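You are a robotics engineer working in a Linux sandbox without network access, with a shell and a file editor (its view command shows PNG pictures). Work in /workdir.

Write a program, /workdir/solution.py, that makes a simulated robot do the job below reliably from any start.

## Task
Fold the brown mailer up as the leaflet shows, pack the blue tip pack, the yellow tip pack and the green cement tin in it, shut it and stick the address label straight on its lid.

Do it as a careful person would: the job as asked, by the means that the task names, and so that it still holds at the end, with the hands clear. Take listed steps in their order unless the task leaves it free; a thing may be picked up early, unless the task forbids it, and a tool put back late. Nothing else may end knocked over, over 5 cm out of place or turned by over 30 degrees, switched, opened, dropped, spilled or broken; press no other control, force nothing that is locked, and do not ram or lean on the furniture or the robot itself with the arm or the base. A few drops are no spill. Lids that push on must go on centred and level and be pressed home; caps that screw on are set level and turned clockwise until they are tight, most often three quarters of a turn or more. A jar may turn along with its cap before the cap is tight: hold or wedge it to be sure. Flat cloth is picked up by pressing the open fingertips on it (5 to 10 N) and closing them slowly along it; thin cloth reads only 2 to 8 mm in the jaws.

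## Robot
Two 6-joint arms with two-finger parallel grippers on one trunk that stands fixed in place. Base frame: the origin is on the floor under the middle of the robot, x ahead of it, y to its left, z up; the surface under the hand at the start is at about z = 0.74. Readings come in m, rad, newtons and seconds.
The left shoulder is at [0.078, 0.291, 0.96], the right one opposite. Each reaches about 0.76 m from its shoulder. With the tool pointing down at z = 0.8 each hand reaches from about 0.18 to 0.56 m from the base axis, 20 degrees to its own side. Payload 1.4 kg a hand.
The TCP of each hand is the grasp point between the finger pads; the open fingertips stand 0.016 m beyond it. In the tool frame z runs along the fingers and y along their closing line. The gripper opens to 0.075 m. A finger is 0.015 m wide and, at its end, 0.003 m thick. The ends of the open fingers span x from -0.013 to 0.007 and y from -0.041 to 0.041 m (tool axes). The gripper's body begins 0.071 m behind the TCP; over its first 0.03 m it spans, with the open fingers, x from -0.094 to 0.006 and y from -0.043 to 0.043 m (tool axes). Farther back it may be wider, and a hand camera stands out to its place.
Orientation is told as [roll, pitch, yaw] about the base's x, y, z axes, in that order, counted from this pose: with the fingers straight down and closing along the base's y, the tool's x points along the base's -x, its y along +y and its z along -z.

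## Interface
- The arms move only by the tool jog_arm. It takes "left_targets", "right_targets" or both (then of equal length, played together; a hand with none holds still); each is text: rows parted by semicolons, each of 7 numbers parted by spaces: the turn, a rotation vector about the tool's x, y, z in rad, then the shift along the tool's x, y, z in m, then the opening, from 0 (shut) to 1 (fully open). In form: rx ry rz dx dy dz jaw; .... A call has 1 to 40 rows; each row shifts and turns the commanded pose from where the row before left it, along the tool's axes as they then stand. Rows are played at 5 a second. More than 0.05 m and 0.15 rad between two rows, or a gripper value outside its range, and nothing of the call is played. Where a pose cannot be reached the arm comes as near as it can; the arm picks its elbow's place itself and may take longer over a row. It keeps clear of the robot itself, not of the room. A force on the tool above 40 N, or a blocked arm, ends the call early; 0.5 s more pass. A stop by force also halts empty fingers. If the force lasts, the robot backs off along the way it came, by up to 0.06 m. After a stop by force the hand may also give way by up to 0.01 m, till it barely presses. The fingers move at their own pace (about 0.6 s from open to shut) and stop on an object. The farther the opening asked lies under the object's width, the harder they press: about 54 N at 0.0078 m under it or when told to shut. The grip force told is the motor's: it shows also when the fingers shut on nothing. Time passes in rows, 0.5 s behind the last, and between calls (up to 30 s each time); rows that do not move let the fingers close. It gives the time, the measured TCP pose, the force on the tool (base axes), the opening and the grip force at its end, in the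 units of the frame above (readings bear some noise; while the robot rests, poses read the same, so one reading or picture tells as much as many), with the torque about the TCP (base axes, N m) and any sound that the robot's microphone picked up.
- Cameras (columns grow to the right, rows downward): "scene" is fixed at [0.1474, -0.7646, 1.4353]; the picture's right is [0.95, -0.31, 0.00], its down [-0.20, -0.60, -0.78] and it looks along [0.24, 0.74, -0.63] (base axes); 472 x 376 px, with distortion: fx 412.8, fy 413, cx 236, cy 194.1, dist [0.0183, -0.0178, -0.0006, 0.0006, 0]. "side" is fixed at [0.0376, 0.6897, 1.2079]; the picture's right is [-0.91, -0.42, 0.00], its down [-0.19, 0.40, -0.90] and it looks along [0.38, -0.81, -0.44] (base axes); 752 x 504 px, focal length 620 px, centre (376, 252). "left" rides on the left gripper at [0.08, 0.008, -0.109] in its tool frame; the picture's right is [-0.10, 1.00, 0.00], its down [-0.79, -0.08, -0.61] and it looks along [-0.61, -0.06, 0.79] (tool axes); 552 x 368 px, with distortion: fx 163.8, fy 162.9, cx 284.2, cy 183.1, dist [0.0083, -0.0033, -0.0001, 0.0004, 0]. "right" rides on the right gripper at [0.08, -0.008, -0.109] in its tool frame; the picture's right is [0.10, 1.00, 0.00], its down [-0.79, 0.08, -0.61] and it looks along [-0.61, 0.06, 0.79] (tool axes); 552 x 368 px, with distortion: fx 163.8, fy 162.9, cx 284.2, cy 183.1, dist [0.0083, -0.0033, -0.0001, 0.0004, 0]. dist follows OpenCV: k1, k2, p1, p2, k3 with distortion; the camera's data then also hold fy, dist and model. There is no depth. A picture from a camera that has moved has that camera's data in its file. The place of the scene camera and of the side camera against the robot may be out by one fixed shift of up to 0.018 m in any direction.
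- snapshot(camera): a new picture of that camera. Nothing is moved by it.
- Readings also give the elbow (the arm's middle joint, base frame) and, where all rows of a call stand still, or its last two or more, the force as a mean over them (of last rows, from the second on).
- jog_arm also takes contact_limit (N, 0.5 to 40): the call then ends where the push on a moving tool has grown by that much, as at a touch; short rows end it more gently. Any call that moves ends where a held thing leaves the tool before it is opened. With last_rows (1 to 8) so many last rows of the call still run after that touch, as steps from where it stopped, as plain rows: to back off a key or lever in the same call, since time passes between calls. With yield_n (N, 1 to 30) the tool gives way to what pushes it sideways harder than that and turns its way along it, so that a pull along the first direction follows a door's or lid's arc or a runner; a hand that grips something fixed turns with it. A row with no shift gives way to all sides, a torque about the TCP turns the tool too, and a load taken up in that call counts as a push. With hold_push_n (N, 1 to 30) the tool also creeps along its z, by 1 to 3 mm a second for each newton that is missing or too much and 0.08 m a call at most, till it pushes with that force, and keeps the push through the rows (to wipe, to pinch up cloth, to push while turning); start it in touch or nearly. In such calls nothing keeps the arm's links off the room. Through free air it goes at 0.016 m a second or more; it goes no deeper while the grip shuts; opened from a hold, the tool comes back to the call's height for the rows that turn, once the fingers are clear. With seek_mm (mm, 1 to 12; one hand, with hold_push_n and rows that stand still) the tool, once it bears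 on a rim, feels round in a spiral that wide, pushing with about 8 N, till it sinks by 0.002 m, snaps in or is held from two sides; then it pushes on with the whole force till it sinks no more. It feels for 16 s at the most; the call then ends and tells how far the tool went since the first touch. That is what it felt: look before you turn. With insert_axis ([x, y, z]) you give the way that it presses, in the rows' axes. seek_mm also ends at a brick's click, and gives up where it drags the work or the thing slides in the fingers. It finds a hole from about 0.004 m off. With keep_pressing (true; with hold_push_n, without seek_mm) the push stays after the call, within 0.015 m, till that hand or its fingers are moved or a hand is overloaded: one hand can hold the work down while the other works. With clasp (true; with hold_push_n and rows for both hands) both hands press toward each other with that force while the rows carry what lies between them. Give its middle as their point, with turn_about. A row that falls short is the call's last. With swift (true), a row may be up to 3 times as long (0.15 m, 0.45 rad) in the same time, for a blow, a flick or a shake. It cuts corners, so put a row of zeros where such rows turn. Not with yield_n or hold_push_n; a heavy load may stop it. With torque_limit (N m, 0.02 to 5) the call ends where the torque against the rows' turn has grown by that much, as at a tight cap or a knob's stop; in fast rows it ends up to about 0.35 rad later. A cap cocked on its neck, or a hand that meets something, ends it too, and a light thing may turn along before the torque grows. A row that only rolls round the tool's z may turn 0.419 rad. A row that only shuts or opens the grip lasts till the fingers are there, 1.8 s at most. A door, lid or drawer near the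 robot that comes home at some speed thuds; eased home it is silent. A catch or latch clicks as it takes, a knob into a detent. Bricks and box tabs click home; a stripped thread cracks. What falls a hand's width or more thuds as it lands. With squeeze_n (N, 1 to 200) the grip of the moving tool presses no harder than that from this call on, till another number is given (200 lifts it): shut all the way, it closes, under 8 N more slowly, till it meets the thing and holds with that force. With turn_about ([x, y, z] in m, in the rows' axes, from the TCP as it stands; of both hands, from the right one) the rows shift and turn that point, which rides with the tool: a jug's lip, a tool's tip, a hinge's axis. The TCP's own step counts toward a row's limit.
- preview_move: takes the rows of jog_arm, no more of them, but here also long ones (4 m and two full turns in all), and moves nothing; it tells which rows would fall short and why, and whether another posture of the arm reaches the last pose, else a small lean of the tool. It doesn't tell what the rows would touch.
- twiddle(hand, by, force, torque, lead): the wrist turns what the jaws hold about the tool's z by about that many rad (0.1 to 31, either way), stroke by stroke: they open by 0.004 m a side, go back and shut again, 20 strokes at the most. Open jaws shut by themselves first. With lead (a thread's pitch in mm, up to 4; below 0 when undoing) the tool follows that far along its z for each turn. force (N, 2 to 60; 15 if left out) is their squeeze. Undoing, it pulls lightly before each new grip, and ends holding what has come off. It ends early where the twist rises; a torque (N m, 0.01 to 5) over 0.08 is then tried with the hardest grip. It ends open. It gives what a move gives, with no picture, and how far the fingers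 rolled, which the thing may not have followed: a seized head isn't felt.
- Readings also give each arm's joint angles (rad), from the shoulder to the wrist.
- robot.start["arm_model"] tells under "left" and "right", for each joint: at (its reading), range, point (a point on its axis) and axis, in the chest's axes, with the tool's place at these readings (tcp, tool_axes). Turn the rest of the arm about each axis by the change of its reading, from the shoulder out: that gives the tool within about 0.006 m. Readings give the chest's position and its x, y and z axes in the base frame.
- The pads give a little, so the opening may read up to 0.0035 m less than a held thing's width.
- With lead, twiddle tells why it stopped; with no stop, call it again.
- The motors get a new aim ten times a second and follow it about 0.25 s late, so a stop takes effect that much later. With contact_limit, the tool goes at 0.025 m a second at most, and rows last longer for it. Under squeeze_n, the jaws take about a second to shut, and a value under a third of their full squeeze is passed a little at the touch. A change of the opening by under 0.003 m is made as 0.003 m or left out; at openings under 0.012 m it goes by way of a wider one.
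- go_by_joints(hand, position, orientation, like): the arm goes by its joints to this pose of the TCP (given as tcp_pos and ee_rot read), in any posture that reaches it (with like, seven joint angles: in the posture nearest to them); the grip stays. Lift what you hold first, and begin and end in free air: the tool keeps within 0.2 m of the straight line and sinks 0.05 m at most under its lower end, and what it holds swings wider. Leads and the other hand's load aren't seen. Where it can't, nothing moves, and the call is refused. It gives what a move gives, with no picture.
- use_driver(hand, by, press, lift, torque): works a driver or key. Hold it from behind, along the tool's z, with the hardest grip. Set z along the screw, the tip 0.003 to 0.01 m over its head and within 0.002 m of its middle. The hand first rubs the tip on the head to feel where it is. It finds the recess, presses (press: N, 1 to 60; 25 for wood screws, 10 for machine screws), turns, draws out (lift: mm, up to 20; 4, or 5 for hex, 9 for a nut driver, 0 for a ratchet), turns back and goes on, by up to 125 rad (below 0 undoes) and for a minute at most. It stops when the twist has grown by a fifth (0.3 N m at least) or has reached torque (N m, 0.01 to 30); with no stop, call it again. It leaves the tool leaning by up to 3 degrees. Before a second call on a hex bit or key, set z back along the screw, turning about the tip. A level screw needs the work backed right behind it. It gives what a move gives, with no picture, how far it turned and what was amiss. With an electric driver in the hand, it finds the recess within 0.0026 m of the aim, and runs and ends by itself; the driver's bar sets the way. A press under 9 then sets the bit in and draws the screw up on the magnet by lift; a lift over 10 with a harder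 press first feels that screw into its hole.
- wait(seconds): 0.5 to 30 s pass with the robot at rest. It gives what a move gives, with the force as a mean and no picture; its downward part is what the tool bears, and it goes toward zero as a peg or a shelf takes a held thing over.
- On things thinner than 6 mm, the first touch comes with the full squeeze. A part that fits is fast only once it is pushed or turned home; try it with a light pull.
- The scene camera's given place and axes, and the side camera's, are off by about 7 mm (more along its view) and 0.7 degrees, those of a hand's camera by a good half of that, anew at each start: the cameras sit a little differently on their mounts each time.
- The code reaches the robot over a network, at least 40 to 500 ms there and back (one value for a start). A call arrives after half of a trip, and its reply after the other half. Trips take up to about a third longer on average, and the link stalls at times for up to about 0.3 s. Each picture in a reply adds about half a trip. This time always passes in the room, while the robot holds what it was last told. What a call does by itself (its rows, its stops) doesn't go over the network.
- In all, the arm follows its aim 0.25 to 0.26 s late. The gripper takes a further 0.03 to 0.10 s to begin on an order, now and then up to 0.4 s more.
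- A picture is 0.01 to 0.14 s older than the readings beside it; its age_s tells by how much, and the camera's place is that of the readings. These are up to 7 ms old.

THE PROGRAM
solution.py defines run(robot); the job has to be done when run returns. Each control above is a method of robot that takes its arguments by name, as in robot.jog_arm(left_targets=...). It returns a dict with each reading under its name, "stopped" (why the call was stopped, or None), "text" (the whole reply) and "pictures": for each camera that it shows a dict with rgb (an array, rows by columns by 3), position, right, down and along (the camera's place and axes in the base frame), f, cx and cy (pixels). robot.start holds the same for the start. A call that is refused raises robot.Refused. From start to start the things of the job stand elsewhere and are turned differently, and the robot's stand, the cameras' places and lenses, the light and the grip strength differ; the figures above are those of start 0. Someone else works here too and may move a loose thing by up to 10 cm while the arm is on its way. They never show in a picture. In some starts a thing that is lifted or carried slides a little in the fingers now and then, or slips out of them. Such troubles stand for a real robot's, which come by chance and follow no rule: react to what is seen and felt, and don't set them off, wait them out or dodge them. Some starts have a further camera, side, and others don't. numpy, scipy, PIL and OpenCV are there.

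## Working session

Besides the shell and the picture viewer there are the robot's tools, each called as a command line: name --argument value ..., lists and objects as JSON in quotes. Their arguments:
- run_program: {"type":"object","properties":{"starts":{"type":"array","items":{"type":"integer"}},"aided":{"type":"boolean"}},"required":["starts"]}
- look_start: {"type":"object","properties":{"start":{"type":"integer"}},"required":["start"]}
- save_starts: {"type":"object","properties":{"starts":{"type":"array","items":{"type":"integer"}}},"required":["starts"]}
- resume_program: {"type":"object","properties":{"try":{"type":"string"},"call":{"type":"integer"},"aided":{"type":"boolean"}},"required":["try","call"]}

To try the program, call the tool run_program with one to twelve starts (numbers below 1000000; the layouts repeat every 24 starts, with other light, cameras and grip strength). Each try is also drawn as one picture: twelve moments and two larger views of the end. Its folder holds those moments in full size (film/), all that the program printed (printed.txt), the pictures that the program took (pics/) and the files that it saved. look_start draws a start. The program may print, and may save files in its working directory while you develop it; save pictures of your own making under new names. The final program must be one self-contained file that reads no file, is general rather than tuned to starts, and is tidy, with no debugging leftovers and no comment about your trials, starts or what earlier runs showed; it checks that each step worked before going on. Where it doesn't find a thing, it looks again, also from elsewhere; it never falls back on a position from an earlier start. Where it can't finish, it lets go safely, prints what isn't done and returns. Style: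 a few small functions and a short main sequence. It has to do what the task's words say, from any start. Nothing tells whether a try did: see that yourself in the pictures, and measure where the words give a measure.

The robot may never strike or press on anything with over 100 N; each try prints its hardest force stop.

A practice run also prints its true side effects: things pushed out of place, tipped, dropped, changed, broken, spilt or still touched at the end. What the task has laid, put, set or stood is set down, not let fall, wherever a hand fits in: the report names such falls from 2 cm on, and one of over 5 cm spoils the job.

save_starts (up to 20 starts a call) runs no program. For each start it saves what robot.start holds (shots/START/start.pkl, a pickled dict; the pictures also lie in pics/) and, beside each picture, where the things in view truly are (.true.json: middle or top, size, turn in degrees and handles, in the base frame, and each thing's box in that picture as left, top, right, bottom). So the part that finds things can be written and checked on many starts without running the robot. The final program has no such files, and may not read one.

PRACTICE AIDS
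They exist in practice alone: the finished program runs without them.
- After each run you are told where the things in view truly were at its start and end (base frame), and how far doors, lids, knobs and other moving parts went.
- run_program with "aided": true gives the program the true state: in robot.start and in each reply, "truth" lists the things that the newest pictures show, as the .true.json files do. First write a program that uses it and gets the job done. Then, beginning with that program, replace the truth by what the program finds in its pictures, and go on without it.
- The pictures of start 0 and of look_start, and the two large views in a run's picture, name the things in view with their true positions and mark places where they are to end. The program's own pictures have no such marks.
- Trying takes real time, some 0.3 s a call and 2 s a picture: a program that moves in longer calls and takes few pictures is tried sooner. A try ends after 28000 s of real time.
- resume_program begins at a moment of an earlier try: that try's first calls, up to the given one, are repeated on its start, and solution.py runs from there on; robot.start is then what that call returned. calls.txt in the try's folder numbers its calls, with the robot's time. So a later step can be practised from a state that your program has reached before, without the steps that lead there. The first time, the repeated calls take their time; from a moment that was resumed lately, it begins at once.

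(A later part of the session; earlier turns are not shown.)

View /workdir/v/scenes0.png

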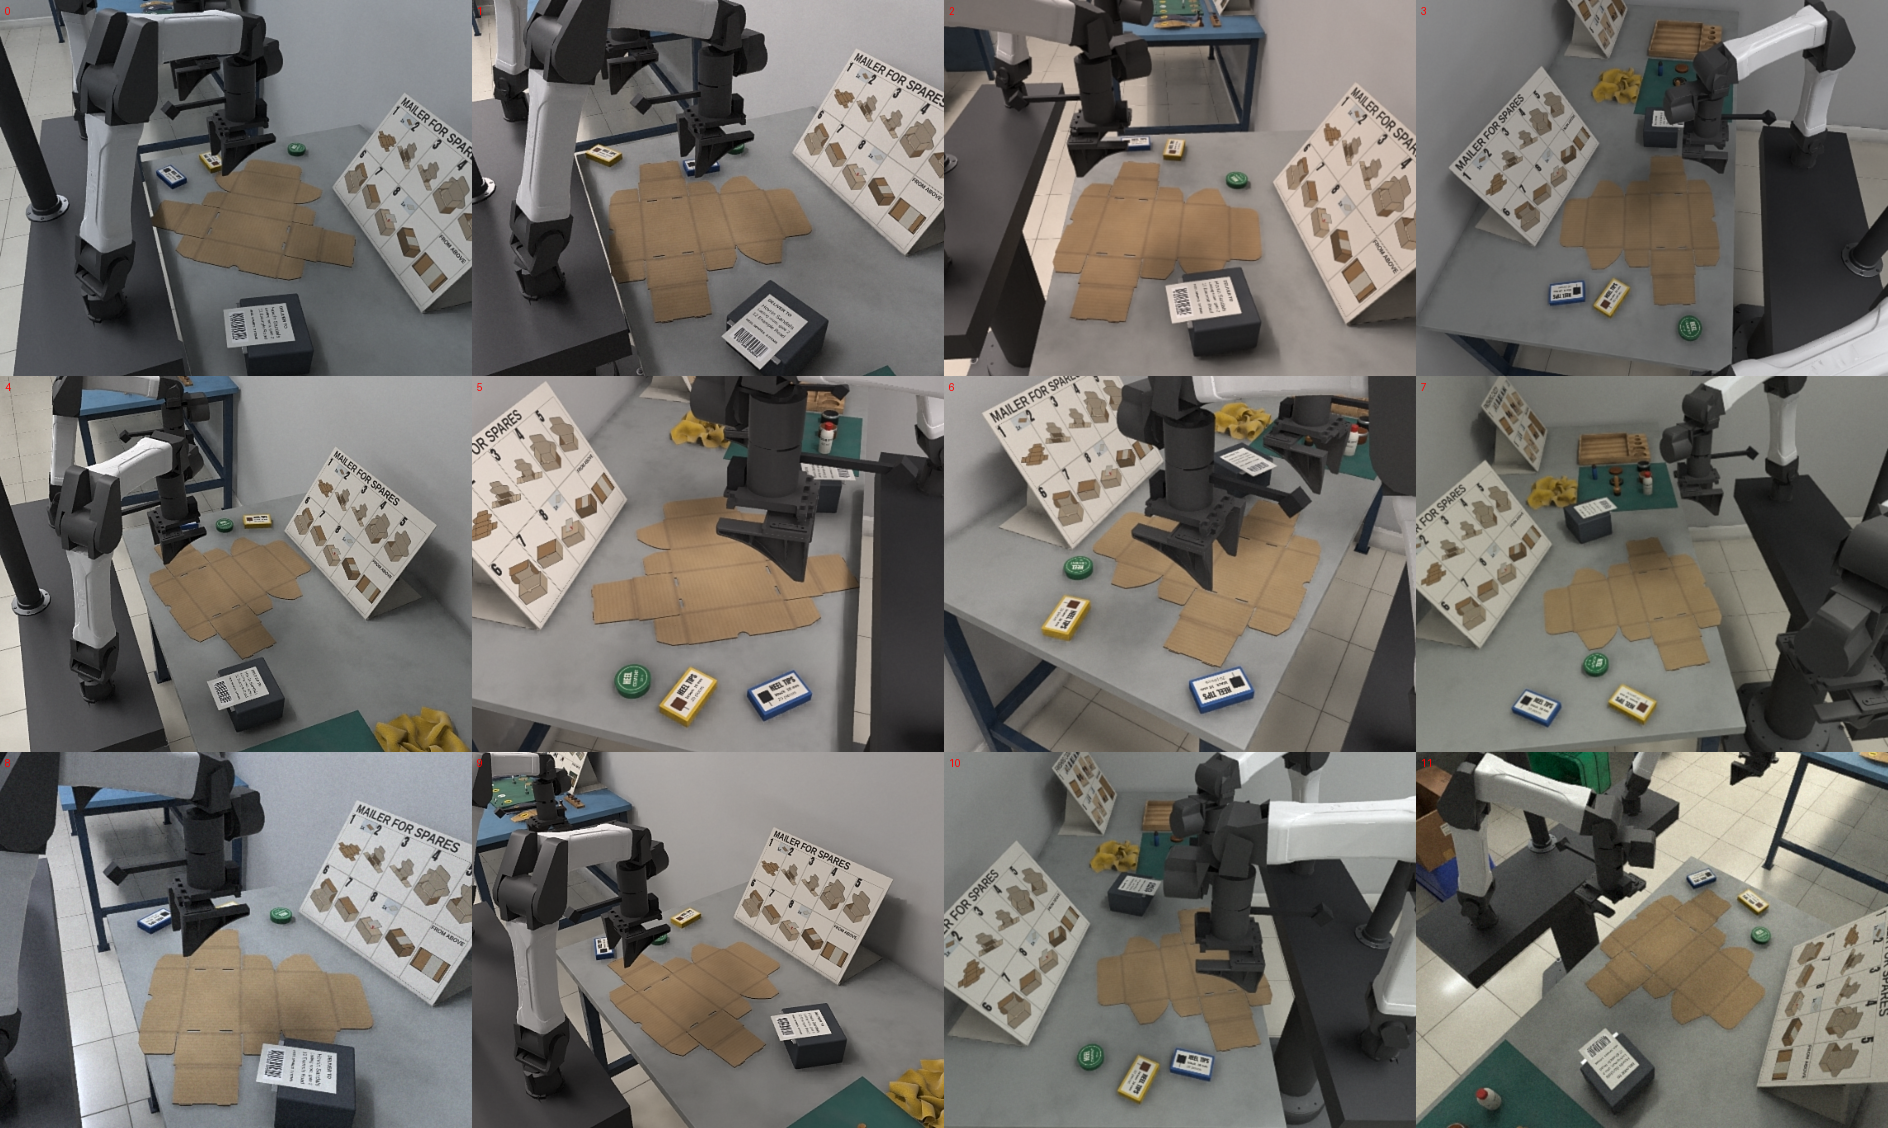

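View /workdir/v/scenes1.png

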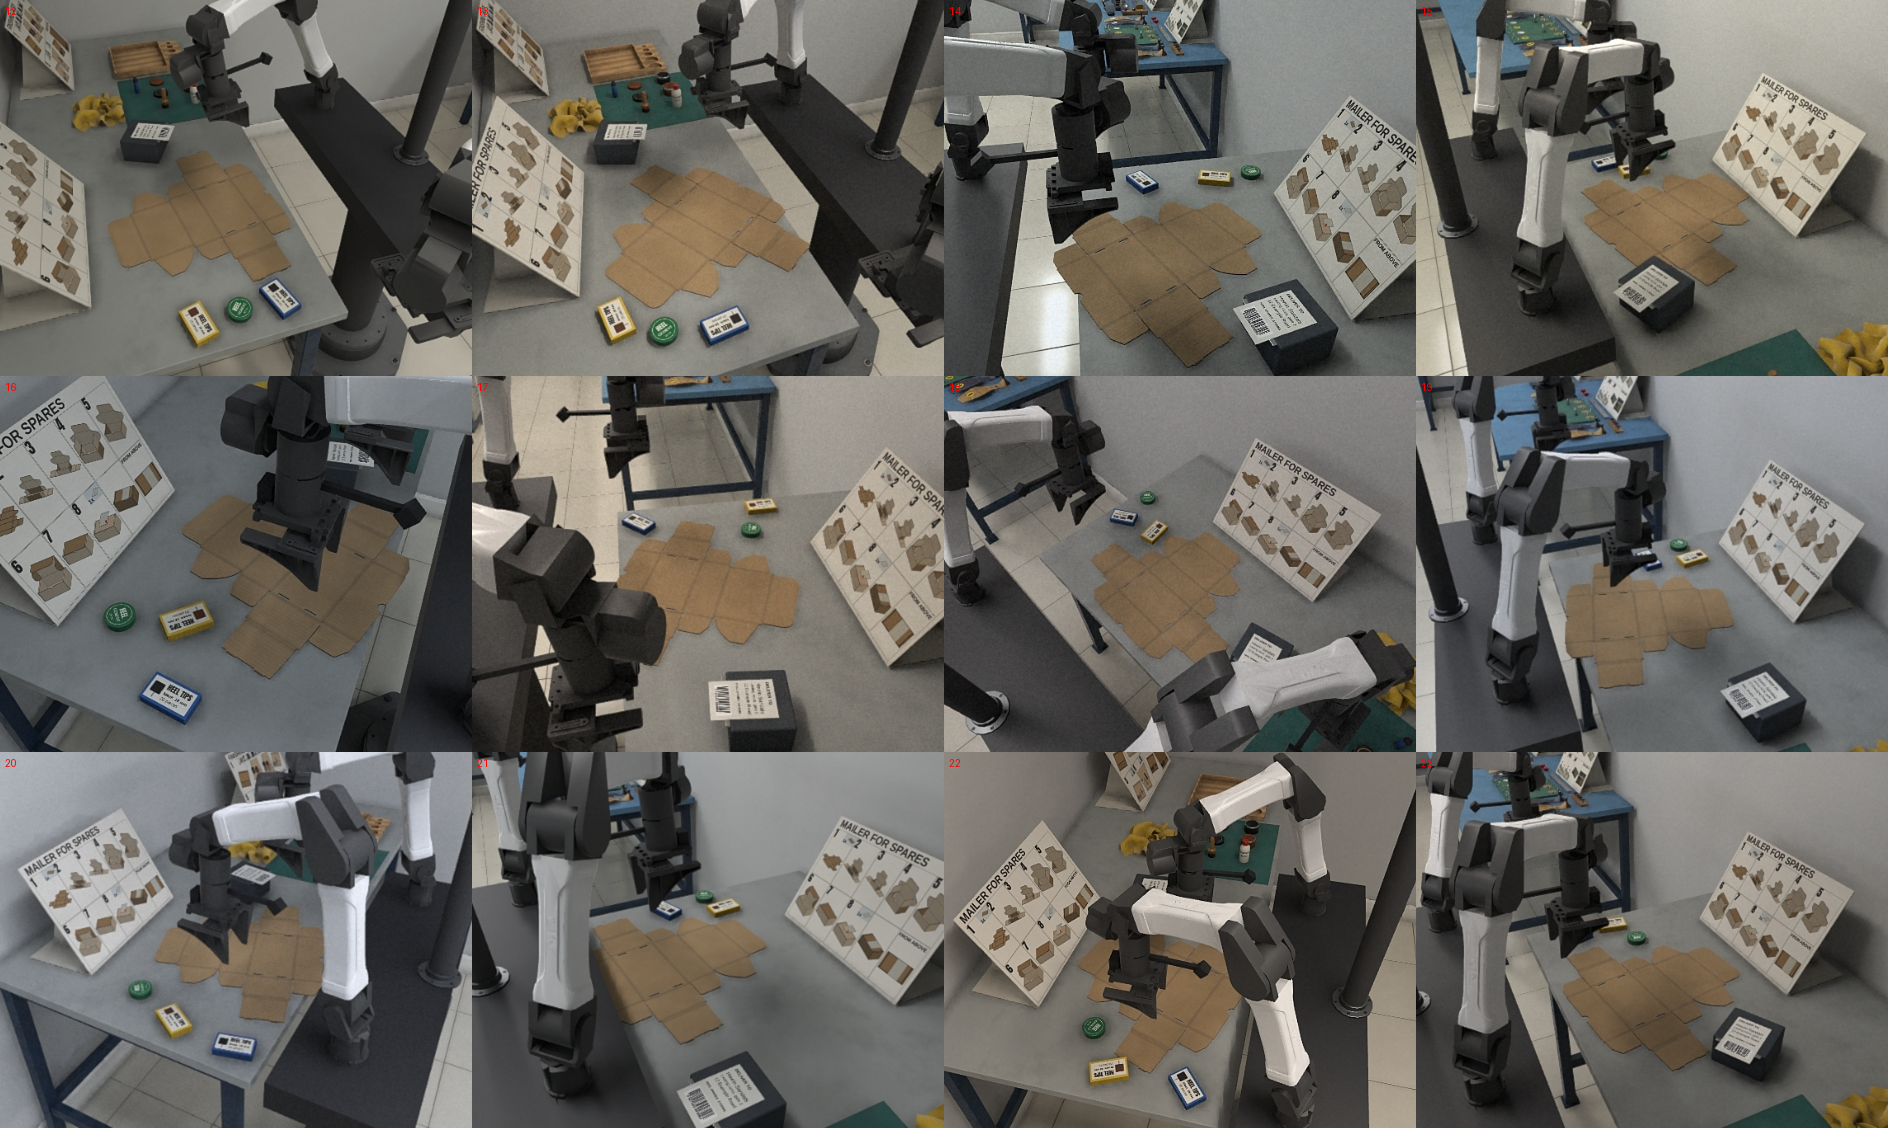

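```bash
cd /workdir; python3 - <<'E'
import json,glob,numpy as np,pickle
from collections import defaultdict
P=defaultdict(list)
keys=set()
for s in range(24):
    T={}
    for f in glob.glob(f'/workdir/shots/{s}/pics/*.true.json'):
        for t in json.load(open(f))['things']: T[t['name']]=t
    m=T['brown mailer']; c=np.array(m['centre']); a=np.radians(m['yaw'])
    R=np.array([[np.cos(a),-np.sin(a),0],[np.sin(a),np.cos(a),0],[0,0,1]])
    for n,t in T.items():
        keys|=set(t)
        if 'pivot' in t:
            h=(np.array(t['handles'][0])-c)@R if 'handles' in t else np.zeros(3)
            P[n].append(np.r_[(np.array(t['centre'])-c)@R,(np.array(t['pivot'])-c)@R,np.array(t['axis'])@R,h,t['shut_open'],t['now']])
        elif n=='brown mailer inside': P[n].append(np.r_[(np.array(t['top'])-c)@R,t['size']])
        elif n not in ['brown mailer','blue tip pack','yellow tip pack','green cement tin','address label']: print(s,t)
np.set_printoptions(precision=4,suppress=True,linewidth=200)
for n in sorted(P): print(f'{n[13:]:18s}',len(P[n]),np.mean(P[n],0))
print(keys)
for s in range(24):
    d=pickle.load(open(f'shots/{s}/start.pkl','rb'))
    print(s,d['left_tcp_pos'],d['right_tcp_pos'],d['chest position'],d['arm_model']['left']['point'][0],d['arm_model']['right']['point'][0],np.round(d['pictures']['scene']['position'],2),round(d['pictures']['scene']['f']),np.round(d['pictures']['side']['position'],2),round(d['pictures']['side']['f']),d['pictures']['left']['f'])
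E
```

```text
5 {'name': 'label feeder', 'centre': [0.296, -0.389, 0.777], 'size': [0.12, 0.118, 0.075], 'yaw': -78.0, 'tilt': 0, 'foot_top_z': [0.74, 0.815], 'box': [-9, 110, 93, 181]}
8 {'name': 'label feeder', 'centre': [0.498, -0.381, 0.777], 'size': [0.12, 0.118, 0.075], 'yaw': -121.0, 'tilt': 0, 'foot_top_z': [0.74, 0.815], 'box': [-9, 220, 67, 266]}
15 {'name': 'label feeder', 'centre': [0.302, -0.296, 0.777], 'size': [0.12, 0.118, 0.075], 'yaw': -68.0, 'tilt': 0, 'foot_top_z': [0.74, 0.815], 'box': [-9, 107, 77, 194]}
17 {'name': 'white dye bottle', 'centre': [0.435, -0.53, 0.782], 'size': [0.032, 0.032, 0.079], 'yaw': -90.0, 'tilt': 0, 'foot_top_z': [0.742, 0.821], 'box': [-9, 175, 17, 198]}
17 {'name': 'brown polish tin', 'centre': [0.435, -0.62, 0.757], 'size': [0.052, 0.052, 0.03], 'yaw': 90.0, 'tilt': 0, 'foot_top_z': [0.742, 0.772]}
17 {'name': 'dauber brush', 'centre': [0.545, -0.53, 0.778], 'size': [0.026, 0.026, 0.072], 'yaw': 90.0, 'tilt': 0, 'foot_top_z': [0.742, 0.814], 'box': [18, 204, 53, 228]}
18 {'name': 'white dye bottle', 'centre': [0.385, -0.53, 0.782], 'size': [0.032, 0.032, 0.079], 'yaw': -90.0, 'tilt': 0, 'foot_top_z': [0.742, 0.821]}
18 {'name': 'dauber brush', 'centre': [0.495, -0.53, 0.778], 'size': [0.026, 0.026, 0.072], 'yaw': 90.0, 'tilt': 0, 'foot_top_z': [0.742, 0.814], 'box': [-9, 174, -1, 186]}
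18 {'name': 'brown polish tin', 'centre': [0.385, -0.62, 0.757], 'size': [0.052, 0.052, 0.03], 'yaw': 90.0, 'tilt': 0, 'foot_top_z': [0.742, 0.772]}
18 {'name': 'label feeder', 'centre': [0.5, -0.31, 0.777], 'size': [0.12, 0.118, 0.075], 'yaw': -78.0, 'tilt': 0, 'foot_top_z': [0.74, 0.815], 'box': [-4, 156, 106, 215]}
18 {'name': 'black polish lid', 'centre': [0.495, -0.62, 0.747], 'size': [0.054, 0.054, 0.01], 'yaw': 90.0, 'tilt': 0, 'foot_top_z': [0.742, 0.752]}
back wall          17 [-0.0001  0.0932  0.      0.0001  0.0564  0.      1.0002  0.0002  0.      0.      0.      0.     90.      0.      0.    ]
front wall         22 [ 0.     -0.0926  0.      0.0001 -0.0563  0.     -1.0005 -0.0001  0.      0.      0.      0.     90.      0.      0.    ]
inside             24 [-0.     0.004  0.002  0.152  0.086]
left back ear      9 [-0.1202  0.0916  0.     -0.0948  0.0935  0.     -0.0003  1.0008  0.     -0.1394  0.0876  0.     90.      0.      0.    ]
left front ear     22 [-0.1201 -0.0916  0.     -0.0948 -0.0937  0.     -0.0005  1.0006  0.     -0.1393 -0.0878  0.     90.      0.      0.    ]
left inner wall    14 [-0.214   0.0003  0.     -0.1781  0.0003  0.      0.0014  1.0003  0.     -0.2425  0.0003  0.     90.      0.      0.    ]
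left lid wing      3 [-0.1139  0.1839  0.     -0.0868  0.1827  0.     -0.0018  1.0012  0.     -0.1428  0.1945  0.     90.      0.      0.    ]
left outer wall    18 [-0.135  -0.0001  0.     -0.0982 -0.0001  0.     -0.0005  1.0006  0.      0.      0.      0.     90.      0.      0.    ]
left wall top      17 [-0.1749 -0.0001  0.     -0.1712 -0.      0.      0.0002  1.0005  0.      0.      0.      0.     90.      0.      0.    ]
lid                4 [ 0.0004  0.1847  0.      0.0003  0.1298  0.      0.9993 -0.0015  0.      0.      0.      0.     90.      0.      0.    ]
right back ear     14 [ 0.1202  0.0916  0.      0.0948  0.0936  0.     -0.0006 -1.0005  0.      0.1394  0.0878  0.     90.      0.      0.    ]
right front ear    23 [ 0.1203 -0.0915  0.      0.095  -0.0937  0.      0.0001 -1.0005  0.      0.1394 -0.0875  0.     90.      0.      0.    ]
right inner wall   16 [ 0.2141  0.0003  0.      0.1781  0.0001  0.      0.0009 -1.0007  0.      0.2423  0.0002  0.     90.      0.      0.    ]
right lid wing     6 [ 0.1141  0.1843  0.      0.087   0.1829  0.      0.0006 -1.      0.      0.143   0.1945  0.     90.      0.      0.    ]
right outer wall   22 [ 0.1351  0.0002  0.      0.0983  0.0002  0.      0.0003 -1.0006  0.      0.      0.      0.     90.      0.      0.    ]
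right wall top     21 [ 0.175   0.0002  0.      0.1713  0.0002  0.      0.0003 -1.0006  0.      0.      0.      0.     90.      0.      0.    ]
tuck flap          1 [ 0.0004  0.2724  0.      0.0008  0.2388  0.      1.0018  0.0009  0.      0.0002  0.297   0.     90.      0.      0.    ]
{'top', 'size', 'now', 'pivot', 'handles', 'tilt', 'shut_open', 'yaw', 'box', 'axis', 'centre', 'moves', 'name', 'foot_top_z'}
0 [0.2915, 0.1608, 1.0236] [0.3134, -0.1133, 0.9888] [-0.0001, -0.0001, 0.9601] [0.06, 0.3, -0.0409] [0.06, -0.3, -0.0409] [ 0.15 -0.76  1.44] 413 [0.04 0.69 1.21] 620 163.8
1 [0.2643, 0.0716, 1.0123] [0.3479, -0.1884, 0.9544] [-0.0, 0.0001, 0.96] [0.06, 0.3, -0.0409] [0.06, -0.3, -0.0409] [ 0.13 -0.85  1.4 ] 450 [0.19 0.71 1.1 ] 606 163.8
2 [0.3051, 0.136, 0.9895] [0.3064, -0.1312, 0.955] [0.0001, 0.0002, 0.96] [0.06, 0.3, -0.0409] [0.06, -0.3, -0.0409] [ 0.44 -0.78  1.39] 415 [-0.01  0.96  1.35] 692 163.8
3 [0.2822, 0.4347, 0.9899] [0.2928, -0.162, 0.9796] [0.0, 0.0001, 0.9602] [0.06, 0.3, -0.0409] [0.06, -0.3, -0.0409] [0.36 0.5  1.66] 392 [-0.09 -0.74  1.25] 617 163.8
4 [0.3575, 0.2693, 0.9752] [0.2614, -0.0818, 1.0011] [-0.0002, 0.0001, 0.9601] [0.06, 0.3, -0.0409] [0.06, -0.3, -0.0409] [ 0.1  -0.96  1.74] 513 [ 0.19 -0.9   1.15] 692 163.8
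5 [0.2891, 0.1691, 1.0181] [0.3556, -0.1734, 0.9544] [0.0002, -0.0, 0.96] [0.06, 0.3, -0.0409] [0.06, -0.3, -0.0409] [0.28 0.67 1.41] 513 [ 0.12 -0.91  1.19] 687 163.8
6 [0.3749, 0.1989, 0.9543] [0.3211, -0.0922, 0.9545] [-0.0001, -0.0001, 0.96] [0.06, 0.3, -0.0409] [0.06, -0.3, -0.0409] [0.17 0.65 1.36] 492 [ 0.08 -0.81  1.11] 692 163.8
7 [0.253, 0.474, 1.0123] [0.3041, -0.1378, 0.9551] [-0.0001, 0.0, 0.9601] [0.06, 0.3, -0.0409] [0.06, -0.3, -0.0409] [0.54 0.79 1.52] 431 [-0.09 -0.71  1.08] 610 163.8
8 [0.2672, 0.4578, 0.9857] [0.3575, -0.1671, 0.9544] [0.0001, -0.0002, 0.9601] [0.06, 0.3, -0.0409] [0.06, -0.3, -0.0409] [ 0.23 -0.77  1.37] 479 [0.46 0.88 1.28] 692 163.8
9 [0.3532, 0.4972, 0.952] [0.294, -0.1584, 0.9755] [-0.0001, -0.0, 0.9602] [0.06, 0.3, -0.0409] [0.06, -0.3, -0.0409] [-0.04 -0.98  1.6 ] 513 [ 0.68 -0.88  1.22] 618 163.8
10 [0.3105, 0.2439, 1.0098] [0.3189, -0.0944, 0.9546] [-0.0, 0.0002, 0.96] [0.06, 0.3, -0.0409] [0.06, -0.3, -0.0409] [0.42 0.66 1.46] 362 [ 0.17 -0.74  1.17] 692 163.8
11 [0.3008, 0.554, 0.9556] [0.3121, -0.1203, 0.955] [0.0001, -0.0, 0.9598] [0.06, 0.3, -0.0409] [0.06, -0.3, -0.0409] [ 0.77 -0.52  1.61] 372 [ 0.56 -0.87  1.09] 692 163.8
12 [0.2596, 0.4696, 0.9941] [0.3572, -0.1673, 0.9553] [0.0, -0.0, 0.96] [0.06, 0.3, -0.0409] [0.06, -0.3, -0.0409] [0.65 0.68 1.54] 430 [-0.03 -0.71  1.22] 625 163.8
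13 [0.2534, 0.4752, 0.993] [0.3048, -0.1362, 0.955] [-0.0, 0.0001, 0.96] [0.06, 0.3, -0.0409] [0.06, -0.3, -0.0409] [0.65 0.68 1.51] 428 [-0.04  0.72  1.25] 692 163.8
14 [0.3127, 0.2401, 0.9545] [0.2691, -0.0471, 0.9545] [-0.0, -0.0001, 0.96] [0.06, 0.3, -0.0409] [0.06, -0.3, -0.0409] [ 0.33 -0.62  1.38] 436 [0.24 0.88 1.08] 653 163.8
15 [0.3277, 0.2251, 0.9925] [0.3157, -0.1097, 0.9854] [-0.0002, 0.0, 0.9602] [0.06, 0.3, -0.0409] [0.06, -0.3, -0.0409] [-0.02 -1.01  1.56] 513 [-0.21  0.98  1.37] 692 163.8
16 [0.317, 0.2363, 0.9876] [0.2706, -0.0275, 0.9911] [0.0001, 0.0001, 0.9601] [0.06, 0.3, -0.0409] [0.06, -0.3, -0.0409] [0.25 0.7  1.46] 501 [ 0.24 -0.76  1.16] 692 163.8
17 [0.3396, 0.2469, 0.9761] [0.2903, -0.4172, 0.9781] [0.0001, 0.0, 0.96] [0.06, 0.3, -0.0409] [0.06, -0.3, -0.0409] [ 0.41 -0.75  1.49] 457 [0.06 0.77 1.08] 683 163.8
18 [0.3659, 0.2782, 0.9537] [0.3613, -0.4735, 0.9525] [0.0, -0.0001, 0.9601] [0.06, 0.3, -0.0409] [0.06, -0.3, -0.0409] [ 0.09 -0.42  1.66] 363 [-0.06  0.68  1.1 ] 641 163.8
19 [0.2561, 0.4727, 1.0236] [0.315, -0.1085, 0.9547] [-0.0001, -0.0, 0.9601] [0.06, 0.3, -0.0409] [0.06, -0.3, -0.0409] [ 0.07 -1.03  1.61] 513 [0.22 0.89 1.11] 692 163.8
20 [0.3224, 0.2301, 0.9557] [0.3102, -0.1205, 0.9835] [0.0001, 0.0001, 0.9599] [0.06, 0.3, -0.0409] [0.06, -0.3, -0.0409] [-0.06  0.96  1.53] 513 [ 0.35 -0.84  1.23] 692 163.8
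21 [0.2232, 0.5018, 1.0238] [0.269, -0.0492, 1.002] [-0.0002, 0.0, 0.9599] [0.06, 0.3, -0.0409] [0.06, -0.3, -0.0409] [ 0.07 -0.79  1.4 ] 440 [0.69 1.33 1.12] 692 163.8
22 [0.3585, 0.165, 0.9544] [0.3138, -0.1114, 0.9548] [0.0, 0.0, 0.9601] [0.06, 0.3, -0.0409] [0.06, -0.3, -0.0409] [0.16 0.8  1.78] 513 [ 0.2  -0.9   1.07] 692 163.8
23 [0.3098, 0.5465, 0.9549] [0.2649, -0.0641, 0.9775] [-0.0, -0.0001, 0.9599] [0.06, 0.3, -0.0409] [0.06, -0.3, -0.0409] [ 0.07 -0.96  1.57] 513 [-0.12  1.58  1.38] 692 163.8
```

```bash
cd /workdir
cat > tools/kin.py <<'E'
import numpy as np
from scipy.spatial.transform import Rotation as Rot
DOWN=np.diag([-1.,1.,-1.])
def rv(v): return Rot.from_rotvec(v).as_matrix()
def logr(R): return Rot.from_matrix(R).as_rotvec()
def rpy2R(r): return Rot.from_euler('xyz',r).as_matrix()@DOWN
def R2rpy(R): return Rot.from_matrix(R@DOWN).as_euler('xyz')
IDX=[0,1,3,4,5,6]
def axang(a,t):
    K=np.array([[0,-a[2],a[1]],[a[2],0,-a[0]],[-a[1],a[0],0]])
    return np.eye(3)+np.sin(t)*K+(1-np.cos(t))*K@K
class Chain:
    def __init__(s,m,chest=(0,0,0.96)):
        s.q0=np.array(m['at'])[IDX]; s.rng=np.array(m['range'])[IDX]
        s.pt=np.array(m['point'])[IDX]+chest; s.ax=np.array(m['axis'])[IDX]; s.ax/=np.linalg.norm(s.ax,axis=1)[:,None]
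        s.tcp=np.array(m['tcp'])+chest; s.R0=Rot.from_matrix(np.array(m['tool_axes']).T).as_matrix()
    def frames(s,q):
        R=np.eye(3); t=np.zeros(3); P=[];A=[];F=[]
        for i in range(6):
            P.append(R@s.pt[i]+t); A.append(R@s.ax[i])
            Ri=axang(s.ax[i],q[i]-s.q0[i]); t=t+R@(s.pt[i]-Ri@s.pt[i]); R=R@Ri; F.append((R,t))
        return R@s.tcp+t,R@s.R0,np.array(P),np.array(A),F
    def fk(s,q): return s.frames(q)[:2]
    def ik(s,p,R,q,n=60):
        q=np.array(q,float)
        for _ in range(n):
            p0,R0,P,A,_F=s.frames(q)
            e=np.r_[p-p0,0.2*logr(R@R0.T)]
            if np.linalg.norm(e)<1e-4: break
            J=np.vstack([np.cross(A,p0-P).T,0.2*A.T])
            d=J.T@np.linalg.solve(J@J.T+1e-4*np.eye(6),e)
            d*=min(1,0.4/np.abs(d).max())
            q=np.clip(q+d,s.rng[:,0],s.rng[:,1])
        return q,np.linalg.norm(e)
E
python3 - <<'E'
import sys; sys.path.insert(0,'/workdir/tools')
from kin import *
import pickle
np.set_printoptions(precision=4,suppress=True,linewidth=200)
d=pickle.load(open('/workdir/shots/0/start.pkl','rb'))
for h in ('left','right'):
    c=Chain(d['arm_model'][h])
    for s in (3,9,17,21):
        e=pickle.load(open(f'/workdir/shots/{s}/start.pkl','rb'))
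        p,R=c.fk(np.array(e[h+'_joint angles'])[IDX]); print(h,p-e[h+'_tcp_pos'],R2rpy(R)-e[h+'_ee_rot'])
    p,R,P,A,F=c.frames(np.array([0,0,np.pi/2,0,np.pi/2,0]));print(p,R,P,A,sep='\n')
    # reach: tilt outward
    for r in np.arange(0.1,0.8,0.05):
        ok=[]
        for tilt in range(-60,100,10):
            R=rv([0,-np.radians(tilt),0])@DOWN
            y=0.3 if h=='left' else -0.3
            q,e=c.ik(np.array([0.06+r,y,0.76]),R,[0,0.5,1.5,1,1.57,0])
            if e<1e-3: ok.append(tilt)
        if h=='left':print(round(r,2),ok)
E
```

```text
left [ 0.0002  0.0001 -0.0001] [ 0.0004 -0.0014 -0.    ]
left [-0.      0.0004 -0.0002] [ 0.0006  0.0008 -0.    ]
left [ 0.0003 -0.0002 -0.0003] [ 0.0004 -0.0006 -0.0021]
left [-0.0003 -0.0003 -0.0001] [-0.0012  0.0006  0.    ]
[0.5654 0.3001 1.24  ]
[[ 0.0001  0.      1.    ]
 [ 0.0001  1.     -0.    ]
 [-1.      0.0001  0.0001]]
[[0.06   0.3    0.9191]
 [0.0799 0.3    0.96  ]
 [0.08   0.2999 1.224 ]
 [0.325  0.2999 1.284 ]
 [0.399  0.3    1.3235]
 [0.4343 0.3    1.2841]]
[[ 0.      0.     -1.    ]
 [-0.      1.      0.    ]
 [-0.      1.      0.    ]
 [-0.      1.     -0.    ]
 [-0.0002 -0.      1.    ]
 [-1.      0.     -0.0001]]
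0.1 [-60, -50, -40, -30, -20, -10, 0, 10]
0.15 [-60, -50, -40, -30, -20, -10, 0, 10, 20]
0.2 [-60, -50, -40, -30, -20, -10, 0, 10, 20, 30]
0.25 [-50, -40, -30, -20, -10, 0, 10, 20, 30, 40]
0.3 [-40, -30, -20, -10, 0, 10, 20, 30, 40, 50]
0.35 [-30, -20, -10, 0, 10, 20, 30, 40, 50, 60]
0.4 [-20, -10, 0, 10, 20, 30, 40, 50, 60]
0.45 [-10, 0, 10, 20, 30, 40, 50, 60, 70]
0.5 [10, 20, 30, 40, 50, 60, 70, 80]
0.55 [20, 30, 40, 50, 60, 70, 80]
0.6 [30, 40, 50, 60, 70, 80, 90]
0.65 [40, 50, 60, 70, 80, 90]
0.7 [60, 70, 80, 90]
0.75 [80, 90]
right [0.     0.0003 0.    ] [-0.0001  0.0006  0.    ]
right [0.0004 0.0004 0.0002] [ 0.0006 -0.002  -0.0009]
right [-0.0002 -0.0003 -0.    ] [-0.0012  0.0004  0.    ]
right [-0.0004  0.0001  0.    ] [-0.0005  0.0002  0.    ]
[ 0.5653 -0.3     1.2399]
[[-0.0001  0.      1.    ]
 [-0.0001  1.     -0.    ]
 [-1.     -0.0001 -0.0001]]
[[ 0.06   -0.3     0.9191]
 [ 0.0799 -0.3     0.96  ]
 [ 0.08   -0.3     1.224 ]
 [ 0.325  -0.3     1.284 ]
 [ 0.3991 -0.3001  1.3235]
 [ 0.4343 -0.3     1.284 ]]
[[ 0.      0.      1.    ]
 [ 0.      1.      0.    ]
 [ 0.      1.     -0.    ]
 [ 0.      1.     -0.    ]
 [-0.0001  0.     -1.    ]
 [ 1.     -0.     -0.0001]]
```

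```bash
cd /workdir; mkdir -p exp; cat > tools/lib0.py <<'E'
import os, pickle, time
np.set_printoptions(precision=4,suppress=True,linewidth=200)
H=('left','right')
class Bot:
    def __init__(s,robot,model=None):
        s.r=robot; s.last=robot.start
        s.p={h:np.array(robot.start[h+'_tcp_pos']) for h in H}
        s.R={h:rpy2R(robot.start[h+'_ee_rot']) for h in H}
        s.j={h:min(1,robot.start[h+'_width']/0.075) for h in H}
        s.log=[]
    def meas(s,h): return np.array(s.last[h+'_tcp_pos']),rpy2R(s.last[h+'_ee_rot'])
    def path(s,h,wps,step,rstep):
        p,R,j=s.p[h],s.R[h],s.j[h]; out=[]
        for w in wps:
            p1=p if w[0] is None else np.array(w[0],float); R1=R if len(w)<2 or w[1] is None else w[1]; j1=j if len(w)<3 or w[2] is None else w[2]
            d=logr(R.T@R1); n=max(1,int(np.ceil(max(np.linalg.norm(p1-p)/step,np.linalg.norm(d)/rstep))))
            for i in range(1,n+1): out.append((p+(p1-p)*i/n,R@rv(d*i/n),j1))
            p,R,j=p1,R1,j1
        return out
    def play(s,paths,**kw):
        n=max(len(v) for v in paths.values())
        for k in range(0,n,40):
            a={}
            for h,v in paths.items():
                rows=[]
                for i in range(k,min(n,k+40)):
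                    p,R,j=v[min(i,len(v)-1)]
                    rows.append(' '.join('%.5f'%x for x in np.r_[logr(s.R[h].T@R),s.R[h].T@(p-s.p[h]),j]))
                    s.p[h],s.R[h],s.j[h]=p,R,j
                a[h+'_targets']=';'.join(rows)
            s.last=s.r.jog_arm(**a,**kw); s.log.append(s.last)
            if s.last['stopped']: print('STOP',s.last['stopped']); break
        return s.last
    def go(s,left=None,right=None,step=0.03,rstep=0.12,**kw):
        return s.play({h:s.path(h,w,step,rstep) for h,w in (('left',left),('right',right)) if w},**kw)
    def show(s,tag=''):
        for h in H:
            p,R=s.meas(h)
            print(tag,h[0],'t%.1f'%s.last['t'],'p',p,'err mm',np.round((p-s.p[h])*1e3,1),'deg',np.round(np.degrees(logr(R@s.R[h].T)),1),'F',s.last[h+'_wrist_force'],'w',s.last[h+'_width'],s.last[h+'_finger_force'])
def tool(tilt,az,spin=0):
    "fingers lean by tilt deg toward azimuth az; spin about own axis"
    return rv([0,0,np.radians(az)])@rv([0,-np.radians(tilt),0])@rv([0,0,np.radians(spin)])@DOWN
E
cat > mk.sh <<'E'
#!/bin/bash
cat "$@" > /workdir/solution.py
E
chmod +x mk.sh
cat > exp/e1.py <<'E'
def run(robot):
    print(os.getcwd(), os.listdir('.'), [a for a in dir(robot) if not a.startswith('_')])
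    b=Bot(robot)
    b.show('start')
    r=b.go(left=[([0.35,0.2,0.95],tool(20,-20))],right=[([0.25,-0.36,0.90],tool(0,-10))])
    print(r['text']); print(list(r), list(r['pictures']))
    b.show('a')
    r=robot.snapshot(camera='right'); print(r['text']); print(list(r), list(r['pictures']))
    b.go(left=[(None,)]*3,right=[(None,)]*3); b.show('still')
    b.go(left=[(None,)]*3,right=[(None,)]*3); b.show('still')
    b.go(left=[([0.33,0.2,1.0],tool(20,-20))],right=[([0.3,-0.3,1.0],tool(0,0)),([0.66,-0.2,0.93],tool(70,-10))])
    b.show('b')
    robot.snapshot(camera='right')
    b.go(right=[([0.35,-0.2,0.95],tool(20,20))]); b.show('c')
    b.go(right=[([0.32,-0.12,0.82],tool(-20,20))],left=[([0.35,0.1,0.85],tool(0,-20))]); b.show('d')
    for c in ('left','right','scene','side'): r=robot.snapshot(camera=c)
    print(r.get('truth'))
E
./mk.sh tools/kin.py tools/lib0.py exp/e1.py
```

```text
(no output)
```

run_program --starts '[0]' --aided true

```text
start 0: the program ran to its end; ended at 17 s after 12 calls; force stops 0; side effects: none; picture: runs/003_start0/film.png
truly, at the start (base frame, m): brown mailer middle [0.39, -0.083, 0.741], turned -34.0 degrees; blue tip pack middle [0.248, 0.186, 0.749], turned -69.0 degrees; brown mailer inside top [0.392, -0.08, 0.743], turned -34.0 degrees; yellow tip pack middle [0.379, 0.224, 0.749], turned 100.0 degrees; green cement tin middle [0.645, 0.208, 0.748], turned 44.0 degrees; address label middle [0.302, -0.386, 0.815], turned -101.0 degrees; brown mailer front wall middle [0.338, -0.16, 0.741], turned to 0.0 degrees (shut 90.0, open 0.0); brown mailer left front ear middle [0.239, -0.092, 0.741], turned to -0.0 degrees (shut 90.0, open 0.0); brown mailer left outer wall middle [0.278, -0.008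, 0.741], turned to -0.0 degrees (shut 90.0, open 0.0); brown mailer left wall top middle [0.245, 0.014, 0.741], turned to 0.0 degrees (shut 90.0, open 0.0); brown mailer right front ear middle [0.439, -0.227, 0.741], turned to -0.0 degrees (shut 90.0, open 0.0); brown mailer back wall middle [0.442, -0.006, 0.741], turned to -0.0 degrees (shut 90.0, open 0.0); brown mailer left back ear middle [0.342, 0.06, 0.741], turned to 0.0 degrees (shut 90.0, open 0.0); brown mailer left lid wing middle [0.398, 0.133, 0.741], turned to 0.0 degrees (shut 90.0, open 0.0); brown mailer left inner wall middle [0.213, 0.036, 0.741], turned to 0.0 degrees (shut 90.0, open 0.0); brown mailer right outer wall middle [0.502, -0.159, 0.741], turned to -0.0 degrees (shut 90.0, open 0.0)
truly, at the end (base frame, m): brown mailer middle [0.39, -0.083, 0.741], turned -34.0 degrees; blue tip pack middle [0.248, 0.186, 0.749], turned -69.0 degrees; brown mailer inside top [0.392, -0.08, 0.743], turned -34.0 degrees; yellow tip pack middle [0.379, 0.224, 0.749], turned 100.0 degrees; green cement tin middle [0.645, 0.208, 0.748], turned 44.0 degrees; address label middle [0.302, -0.386, 0.815], turned -101.0 degrees; brown mailer front wall middle [0.338, -0.16, 0.741], turned to 0.0 degrees (shut 90.0, open 0.0); brown mailer left back ear middle [0.342, 0.06, 0.741], turned to 0.0 degrees (shut 90.0, open 0.0); brown mailer left front ear middle [0.239, -0.092, 0.741], turned to -0.0 degrees (shut 90.0, open 0.0); brown mailer left lid wing middle [0.398, 0.133, 0.741], turned to 0.0 degrees (shut 90.0, open 0.0); brown mailer left outer wall middle [0.278, -0.008, 0.741], turned to -0.0 degrees (shut 90.0, open 0.0); brown mailer left wall top middle [0.245, 0.014, 0.741], turned to 0.0 degrees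 (shut 90.0, open 0.0); brown mailer right front ear middle [0.439, -0.227, 0.741], turned to -0.0 degrees (shut 90.0, open 0.0); brown mailer back wall middle [0.442, -0.006, 0.741], turned to -0.0 degrees (shut 90.0, open 0.0); brown mailer left inner wall middle [0.213, 0.036, 0.741], turned to 0.0 degrees (shut 90.0, open 0.0); brown mailer lid middle [0.493, 0.07, 0.741], turned to -0.0 degrees (shut 90.0, open 0.0)
truly, parts that move: brown mailer front wall turns from 90 (shut) to 0 (open) degrees: 0 at the start, 0 to 0 on the way, 0 at the end; brown mailer left front ear turns from 90 (shut) to 0 (open) degrees: -0 at the start, -0 to -0 on the way, -0 at the end; brown mailer left outer wall turns from 90 (shut) to 0 (open) degrees: -0 at the start, -0 to -0 on the way, -0 at the end; brown mailer left wall top turns from 90 (shut) to 0 (open) degrees: 0 at the start, 0 to 0 on the way, 0 at the end; brown mailer right front ear turns from 90 (shut) to 0 (open) degrees: -0 at the start, -0 to -0 on the way, -0 at the end; brown mailer back wall turns from 90 (shut) to 0 (open) degrees: -0 at the start, -0 to -0 on the way, -0 at the end; brown mailer left back ear turns from 90 (shut) to 0 (open) degrees: 0 at the start, 0 to 0 on the way, 0 at the end; brown mailer left lid wing turns from 90 (shut) to 0 (open) degrees: 0 at the start, 0 to 0 on the way, 0 at the end
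e': 'yellow tip pack', 'centre': [0.379, 0.224, 0.749], 'size': [0.085, 0.05, 0.018], 'yaw': 100.0, 'tilt': 0, 'foot_top_z': [0.74, 0.758]}, {'name': 'green cement tin', 'centre': [0.645, 0.208, 0.748], 'size': [0.056, 0.056, 0.017], 'yaw': 44.0, 'tilt': 0, 'foot_top_z': [0.74, 0.757]}, {'name': 'address label', 'centre': [0.302, -0.386, 0.815], 'size': [0.076, 0.114, 0.0], 'yaw': -101.0, 'tilt': 0, 'foot_top_z': [0.814, 0.816]}, {'name': 'brown mailer front wall', 'centre': [0.338, -0.16, 0.741], 'moves': 'turns', 'axis': [-0.83, 0.56, 0.0], 'pivot': [0.359, -0.13, 0.741], 'now': 0.0, 'shut_open': [90.0, 0.0]}, {'name': 'brown mailer left back ear', 'centre': [0.342, 0.06, 0.741], 'handles': [[0.323, 0.067, 0.741]], 'moves': 'turns', 'axis': [0.56, 0.83, 0.0], 'pivot': [0.364, 0.047, 0.741], 'now': 0.0, 'shut_open': [90.0, 0.0]}, {'name': 'brown mailer left front ear', 'centre': [0.239, -0.092, 0.741], 'handles': [[0.226, -0.078, 0.741]], 'moves': 'turns', 'axis': [0.56, 0.83, 0.0], 'pivot': [0.259, -0.108, 0.741], 'now': -0.0, 'shut_open': [90.0, 0.0]}, {'name': 'brown mailer left lid wing', 'centre': [0.398, 0.133, 0.741], 'handles': [[0.38, 0.158, 0.741]], 'moves': 'turns', 'axis': [0.56, 0.83, 0.0], 'pivot': [0.42, 0.117, 0.741], 'now': 0.0, 'shut_open': [90.0, 0.0]}, {'name': 'brown mailer left outer wall', 'centre': [0.278, -0.008, 0.741], 'moves': 'turns', 'axis': [0.56, 0.83, 0.0], 'pivot': [0.309, -0.029, 0.741], 'now': -0.0, 'shut_open': [90.0, 0.0]}, {'name': 'brown mailer left wall top', 'centre': [0.245, 0.014, 0.741], 'moves': 'turns', 'axis': [0.56, 0.83, 0.0], 'pivot': [0.248, 0.012, 0.741], 'now': 0.0, 'shut_open': [90.0, 0.0]}, {'name': 'brown mailer right front ear', 'centre': [0.439, -0.227, 0.741], 'handles': [[0.457, -0.234, 0.741]], 'moves': 'turns',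 'axis': [-0.56, -0.83, 0.0], 'pivot': [0.417, -0.214, 0.741], 'now': -0.0, 'shut_open': [90.0, 0.0]}, {'name': 'brown mailer back wall', 'centre': [0.442, -0.006, 0.741], 'moves': 'turns', 'axis': [0.83, -0.56, 0.0], 'pivot': [0.422, -0.037, 0.741], 'now': -0.0, 'shut_open': [90.0, 0.0]}, {'name': 'brown mailer left inner wall', 'centre': [0.213, 0.036, 0.741], 'handles': [[0.189, 0.052, 0.741]], 'moves': 'turns', 'axis': [0.56, 0.83, 0.0], 'pivot': [0.242, 0.016, 0.741], 'now': 0.0, 'shut_open': [90.0, 0.0]}, {'name': 'brown mailer lid', 'centre': [0.493, 0.07, 0.741], 'moves': 'turns', 'axis': [0.83, -0.56, 0.0], 'pivot': [0.462, 0.024, 0.741], 'now': -0.0, 'shut_open': [90.0, 0.0]}]
```

```bash
cd /workdir; ls -R runs/003_start0 | head -60; cut -c1-260 runs/003_start0/printed.txt | head -70; cat runs/003_start0/calls.txt | cut -c1-200
```

```text
runs/003_start0:
calls.txt
film
film.png
pics
printed.txt
solution.py

runs/003_start0/film:
00_0s.png
01_0s.png
02_6s.png
03_6s.png
04_6s.png
05_13s.png
06_13s.png
07_17s.png
08_17s.png
09_17s.png
10_17s.png
11_17s.png

runs/003_start0/pics:
000_left.json
000_left.png
000_right.json
000_right.png
000_scene.json
000_scene.png
000_side.json
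000_side.png
002_right.json
002_right.png
007_right.json
007_right.png
011_left.json
011_left.png
012_right.json
012_right.png
013_scene.json
013_scene.png
014_side.json
014_side.png
/workdir/runs/003_start0 ['.link', 'solution.py', 'printed.txt', 'pics'] ['Refused', 'start']
start l t0.0 p [0.2915 0.1608 1.0236] err mm [0. 0. 0.] deg [0. 0. 0.] F [-0.1, 0.4, 0.1] w 0.075 0.0
start r t0.0 p [ 0.3134 -0.1133  0.9888] err mm [0. 0. 0.] deg [0. 0. 0.] F [-0.2, 0.4, 0.2] w 0.075 0.0
t: 2.5
left_tcp_pos: [0.35, 0.1994, 0.9501]
left_ee_rot: [0.003, -0.347, -0.347]
left_wrist_force: [1.5, -0.7, 1.3]
left_ft_torque: [0.01, -0.03, -0.01]
left_width: 0.075
left_finger_force: 0.1
left_joint angles: [0.335, -0.012, 0.0, 1.955, 0.853, 1.571, -0.012]
left_elbow: [0.076, 0.2951, 1.2241]
right_tcp_pos: [0.2524, -0.3597, 0.9013]
right_ee_rot: [-0.005, -0.002, -0.18]
right_wrist_force: [0.1, 0.5, 0.7]
right_ft_torque: [0.07, 0.05, -0.02]
right_width: 0.075
right_finger_force: 0.1
right_joint angles: [-0.276, -0.052, 0.0, 2.194, 0.998, 1.576, -0.098]
right_elbow: [0.0662, -0.3021, 1.224]
left joints allow a turn about the tool's z of: [2.094, -2.094]
right joints allow a turn about the tool's z of: [2.269, -2.094]
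chest position: [-0.0001, -0.0001, 0.9601]
chest axes: [[1.0, 0.0, 0.0], [0.0, 1.0, 0.0], [0.0, 0.0, 1.0]]
['stopped', 'text', 't', 'left_tcp_pos', 'left_ee_rot', 'left_wrist_force', 'left_ft_torque', 'left_width', 'left_finger_force', 'left_joint angles', 'left_elbow', 'right_tcp_pos', 'right_ee_rot', 'right_wrist_force', 'right_ft_torque', 'right_width', 'right_f
a l t2.5 p [0.35   0.1994 0.9501] err mm [ 0.  -0.6  0.1] deg [0.2 0.1 0.2] F [1.5, -0.7, 1.3] w 0.075 0.1
a r t2.5 p [ 0.2524 -0.3597  0.9013] err mm [2.4 0.3 1.3] deg [-0.3 -0.1 -0.3] F [0.1, 0.5, 0.7] w 0.075 0.1
taken
['stopped', 'text', 'taken', 'truth', 'pictures'] ['right']
still l t4.4 p [0.35   0.1995 0.9501] err mm [ 0.  -0.5  0.1] deg [0.2 0.1 0.2] F [0.8, -1.4, 1.3] w 0.075 0.0
still r t4.4 p [ 0.2523 -0.3595  0.9014] err mm [2.3 0.5 1.4] deg [-0.2 -0.1 -0.2] F [-0.7, -0.2, 0.5] w 0.075 0.0
still l t5.8 p [0.3499 0.1995 0.9501] err mm [-0.1 -0.5  0.1] deg [0.2 0.2 0.2] F [2.3, -1.2, 0.7] w 0.075 0.0
still r t5.8 p [ 0.2522 -0.3595  0.9014] err mm [2.2 0.5 1.4] deg [-0.2 -0.1 -0.2] F [-0.2, 1.2, 0.5] w 0.075 0.1
b l t10.1 p [0.3303 0.2012 0.9967] err mm [ 0.3  1.2 -3.3] deg [ 0.1  0.4 -0.2] F [0.2, 1.2, -0.9] w 0.075 0.0
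b r t10.1 p [ 0.6597 -0.2022  0.9301] err mm [-0.3 -2.2  0.1] deg [ 0.2  0.5 -0.2] F [-7.7, -2.2, 2.3] w 0.075 0.1
c l t13.5 p [0.3303 0.2012 0.9969] err mm [ 0.3  1.2 -3.1] deg [ 0.1  0.4 -0.2] F [0.4, 0.6, -1.3] w 0.075 0.0
c r t13.5 p [ 0.3512 -0.201   0.9509] err mm [ 1.2 -1.   0.9] deg [-0.2 -0.3 -0.4] F [2.6, -0.4, 0.3] w 0.075 0.0
d l t15.6 p [0.3497 0.1043 0.8507] err mm [-0.3  4.3  0.7] deg [ 0.4  0.2 -0.2] F [1.2, 0.5, -1.2] w 0.075 0.1
d r t15.6 p [ 0.3221 -0.1209  0.8215] err mm [ 2.1 -0.9  1.5] deg [ 0.2 -0.3  0.1] F [3.6, 1.6, -0.9] w 0.075 0.2
[{'name': 'brown mailer', 'centre': [0.39, -0.083, 0.741], 'size': [0.196, 0.113, 0.003], 'yaw': -34.0, 'tilt': 0, 'foot_top_z': [0.74, 0.743]}, {'name': 'blue tip pack', 'centre': [0.248, 0.186, 0.749], 'size': [0.085, 0.05, 0.018], 'yaw': -69.0, 'tilt': 0, '
1 2.5 s jog_arm
2 2.9 s snapshot
3 4.4 s jog_arm
4 5.8 s jog_arm
5 10.1 s jog_arm
6 10.4 s snapshot
7 13.5 s jog_arm
8 15.6 s jog_arm
9 15.9 s snapshot
10 16.3 s snapshot
11 16.7 s snapshot
12 17.1 s snapshot
```

```bash
cd /workdir; cat > tools/mont.py <<'E'
import sys
from PIL import Image, ImageDraw
# usage: mont.py out cols scale file[:l,t,r,b] ...
out,cols,sc=sys.argv[1],int(sys.argv[2]),float(sys.argv[3]); ims=[]
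for f in sys.argv[4:]:
    n,*c=f.split(':'); im=Image.open(n).convert('RGB')
    if c: im=im.crop([int(x) for x in c[0].split(',')])
    k=sc if sc<20 else sc/im.size[0]
    im=im.resize((int(im.size[0]*k),int(im.size[1]*k)),Image.LANCZOS); ImageDraw.Draw(im).text((3,3),n.split('/')[-1],fill='red'); ims.append(im)
w=max(i.size[0] for i in ims); h=max(i.size[1] for i in ims)
W=Image.new('RGB',(w*cols,h*((len(ims)+cols-1)//cols)))
for k,i in enumerate(ims): W.paste(i,((k%cols)*w,(k//cols)*h))
W.save(out)
E
P=runs/003_start0/pics; python3 tools/mont.py v/a.png 2 1.6 $P/002_right.png $P/007_right.png $P/011_left.png $P/012_right.png; python3 tools/mont.py v/b.png 1 2 $P/014_side.png; python3 -c "
from PIL import Image; print(Image.open('runs/003_start0/film/11_17s.png').size, Image.open('runs/003_start0/film.png').size)"
```

```text
(640, 400) (1280, 1000)
```

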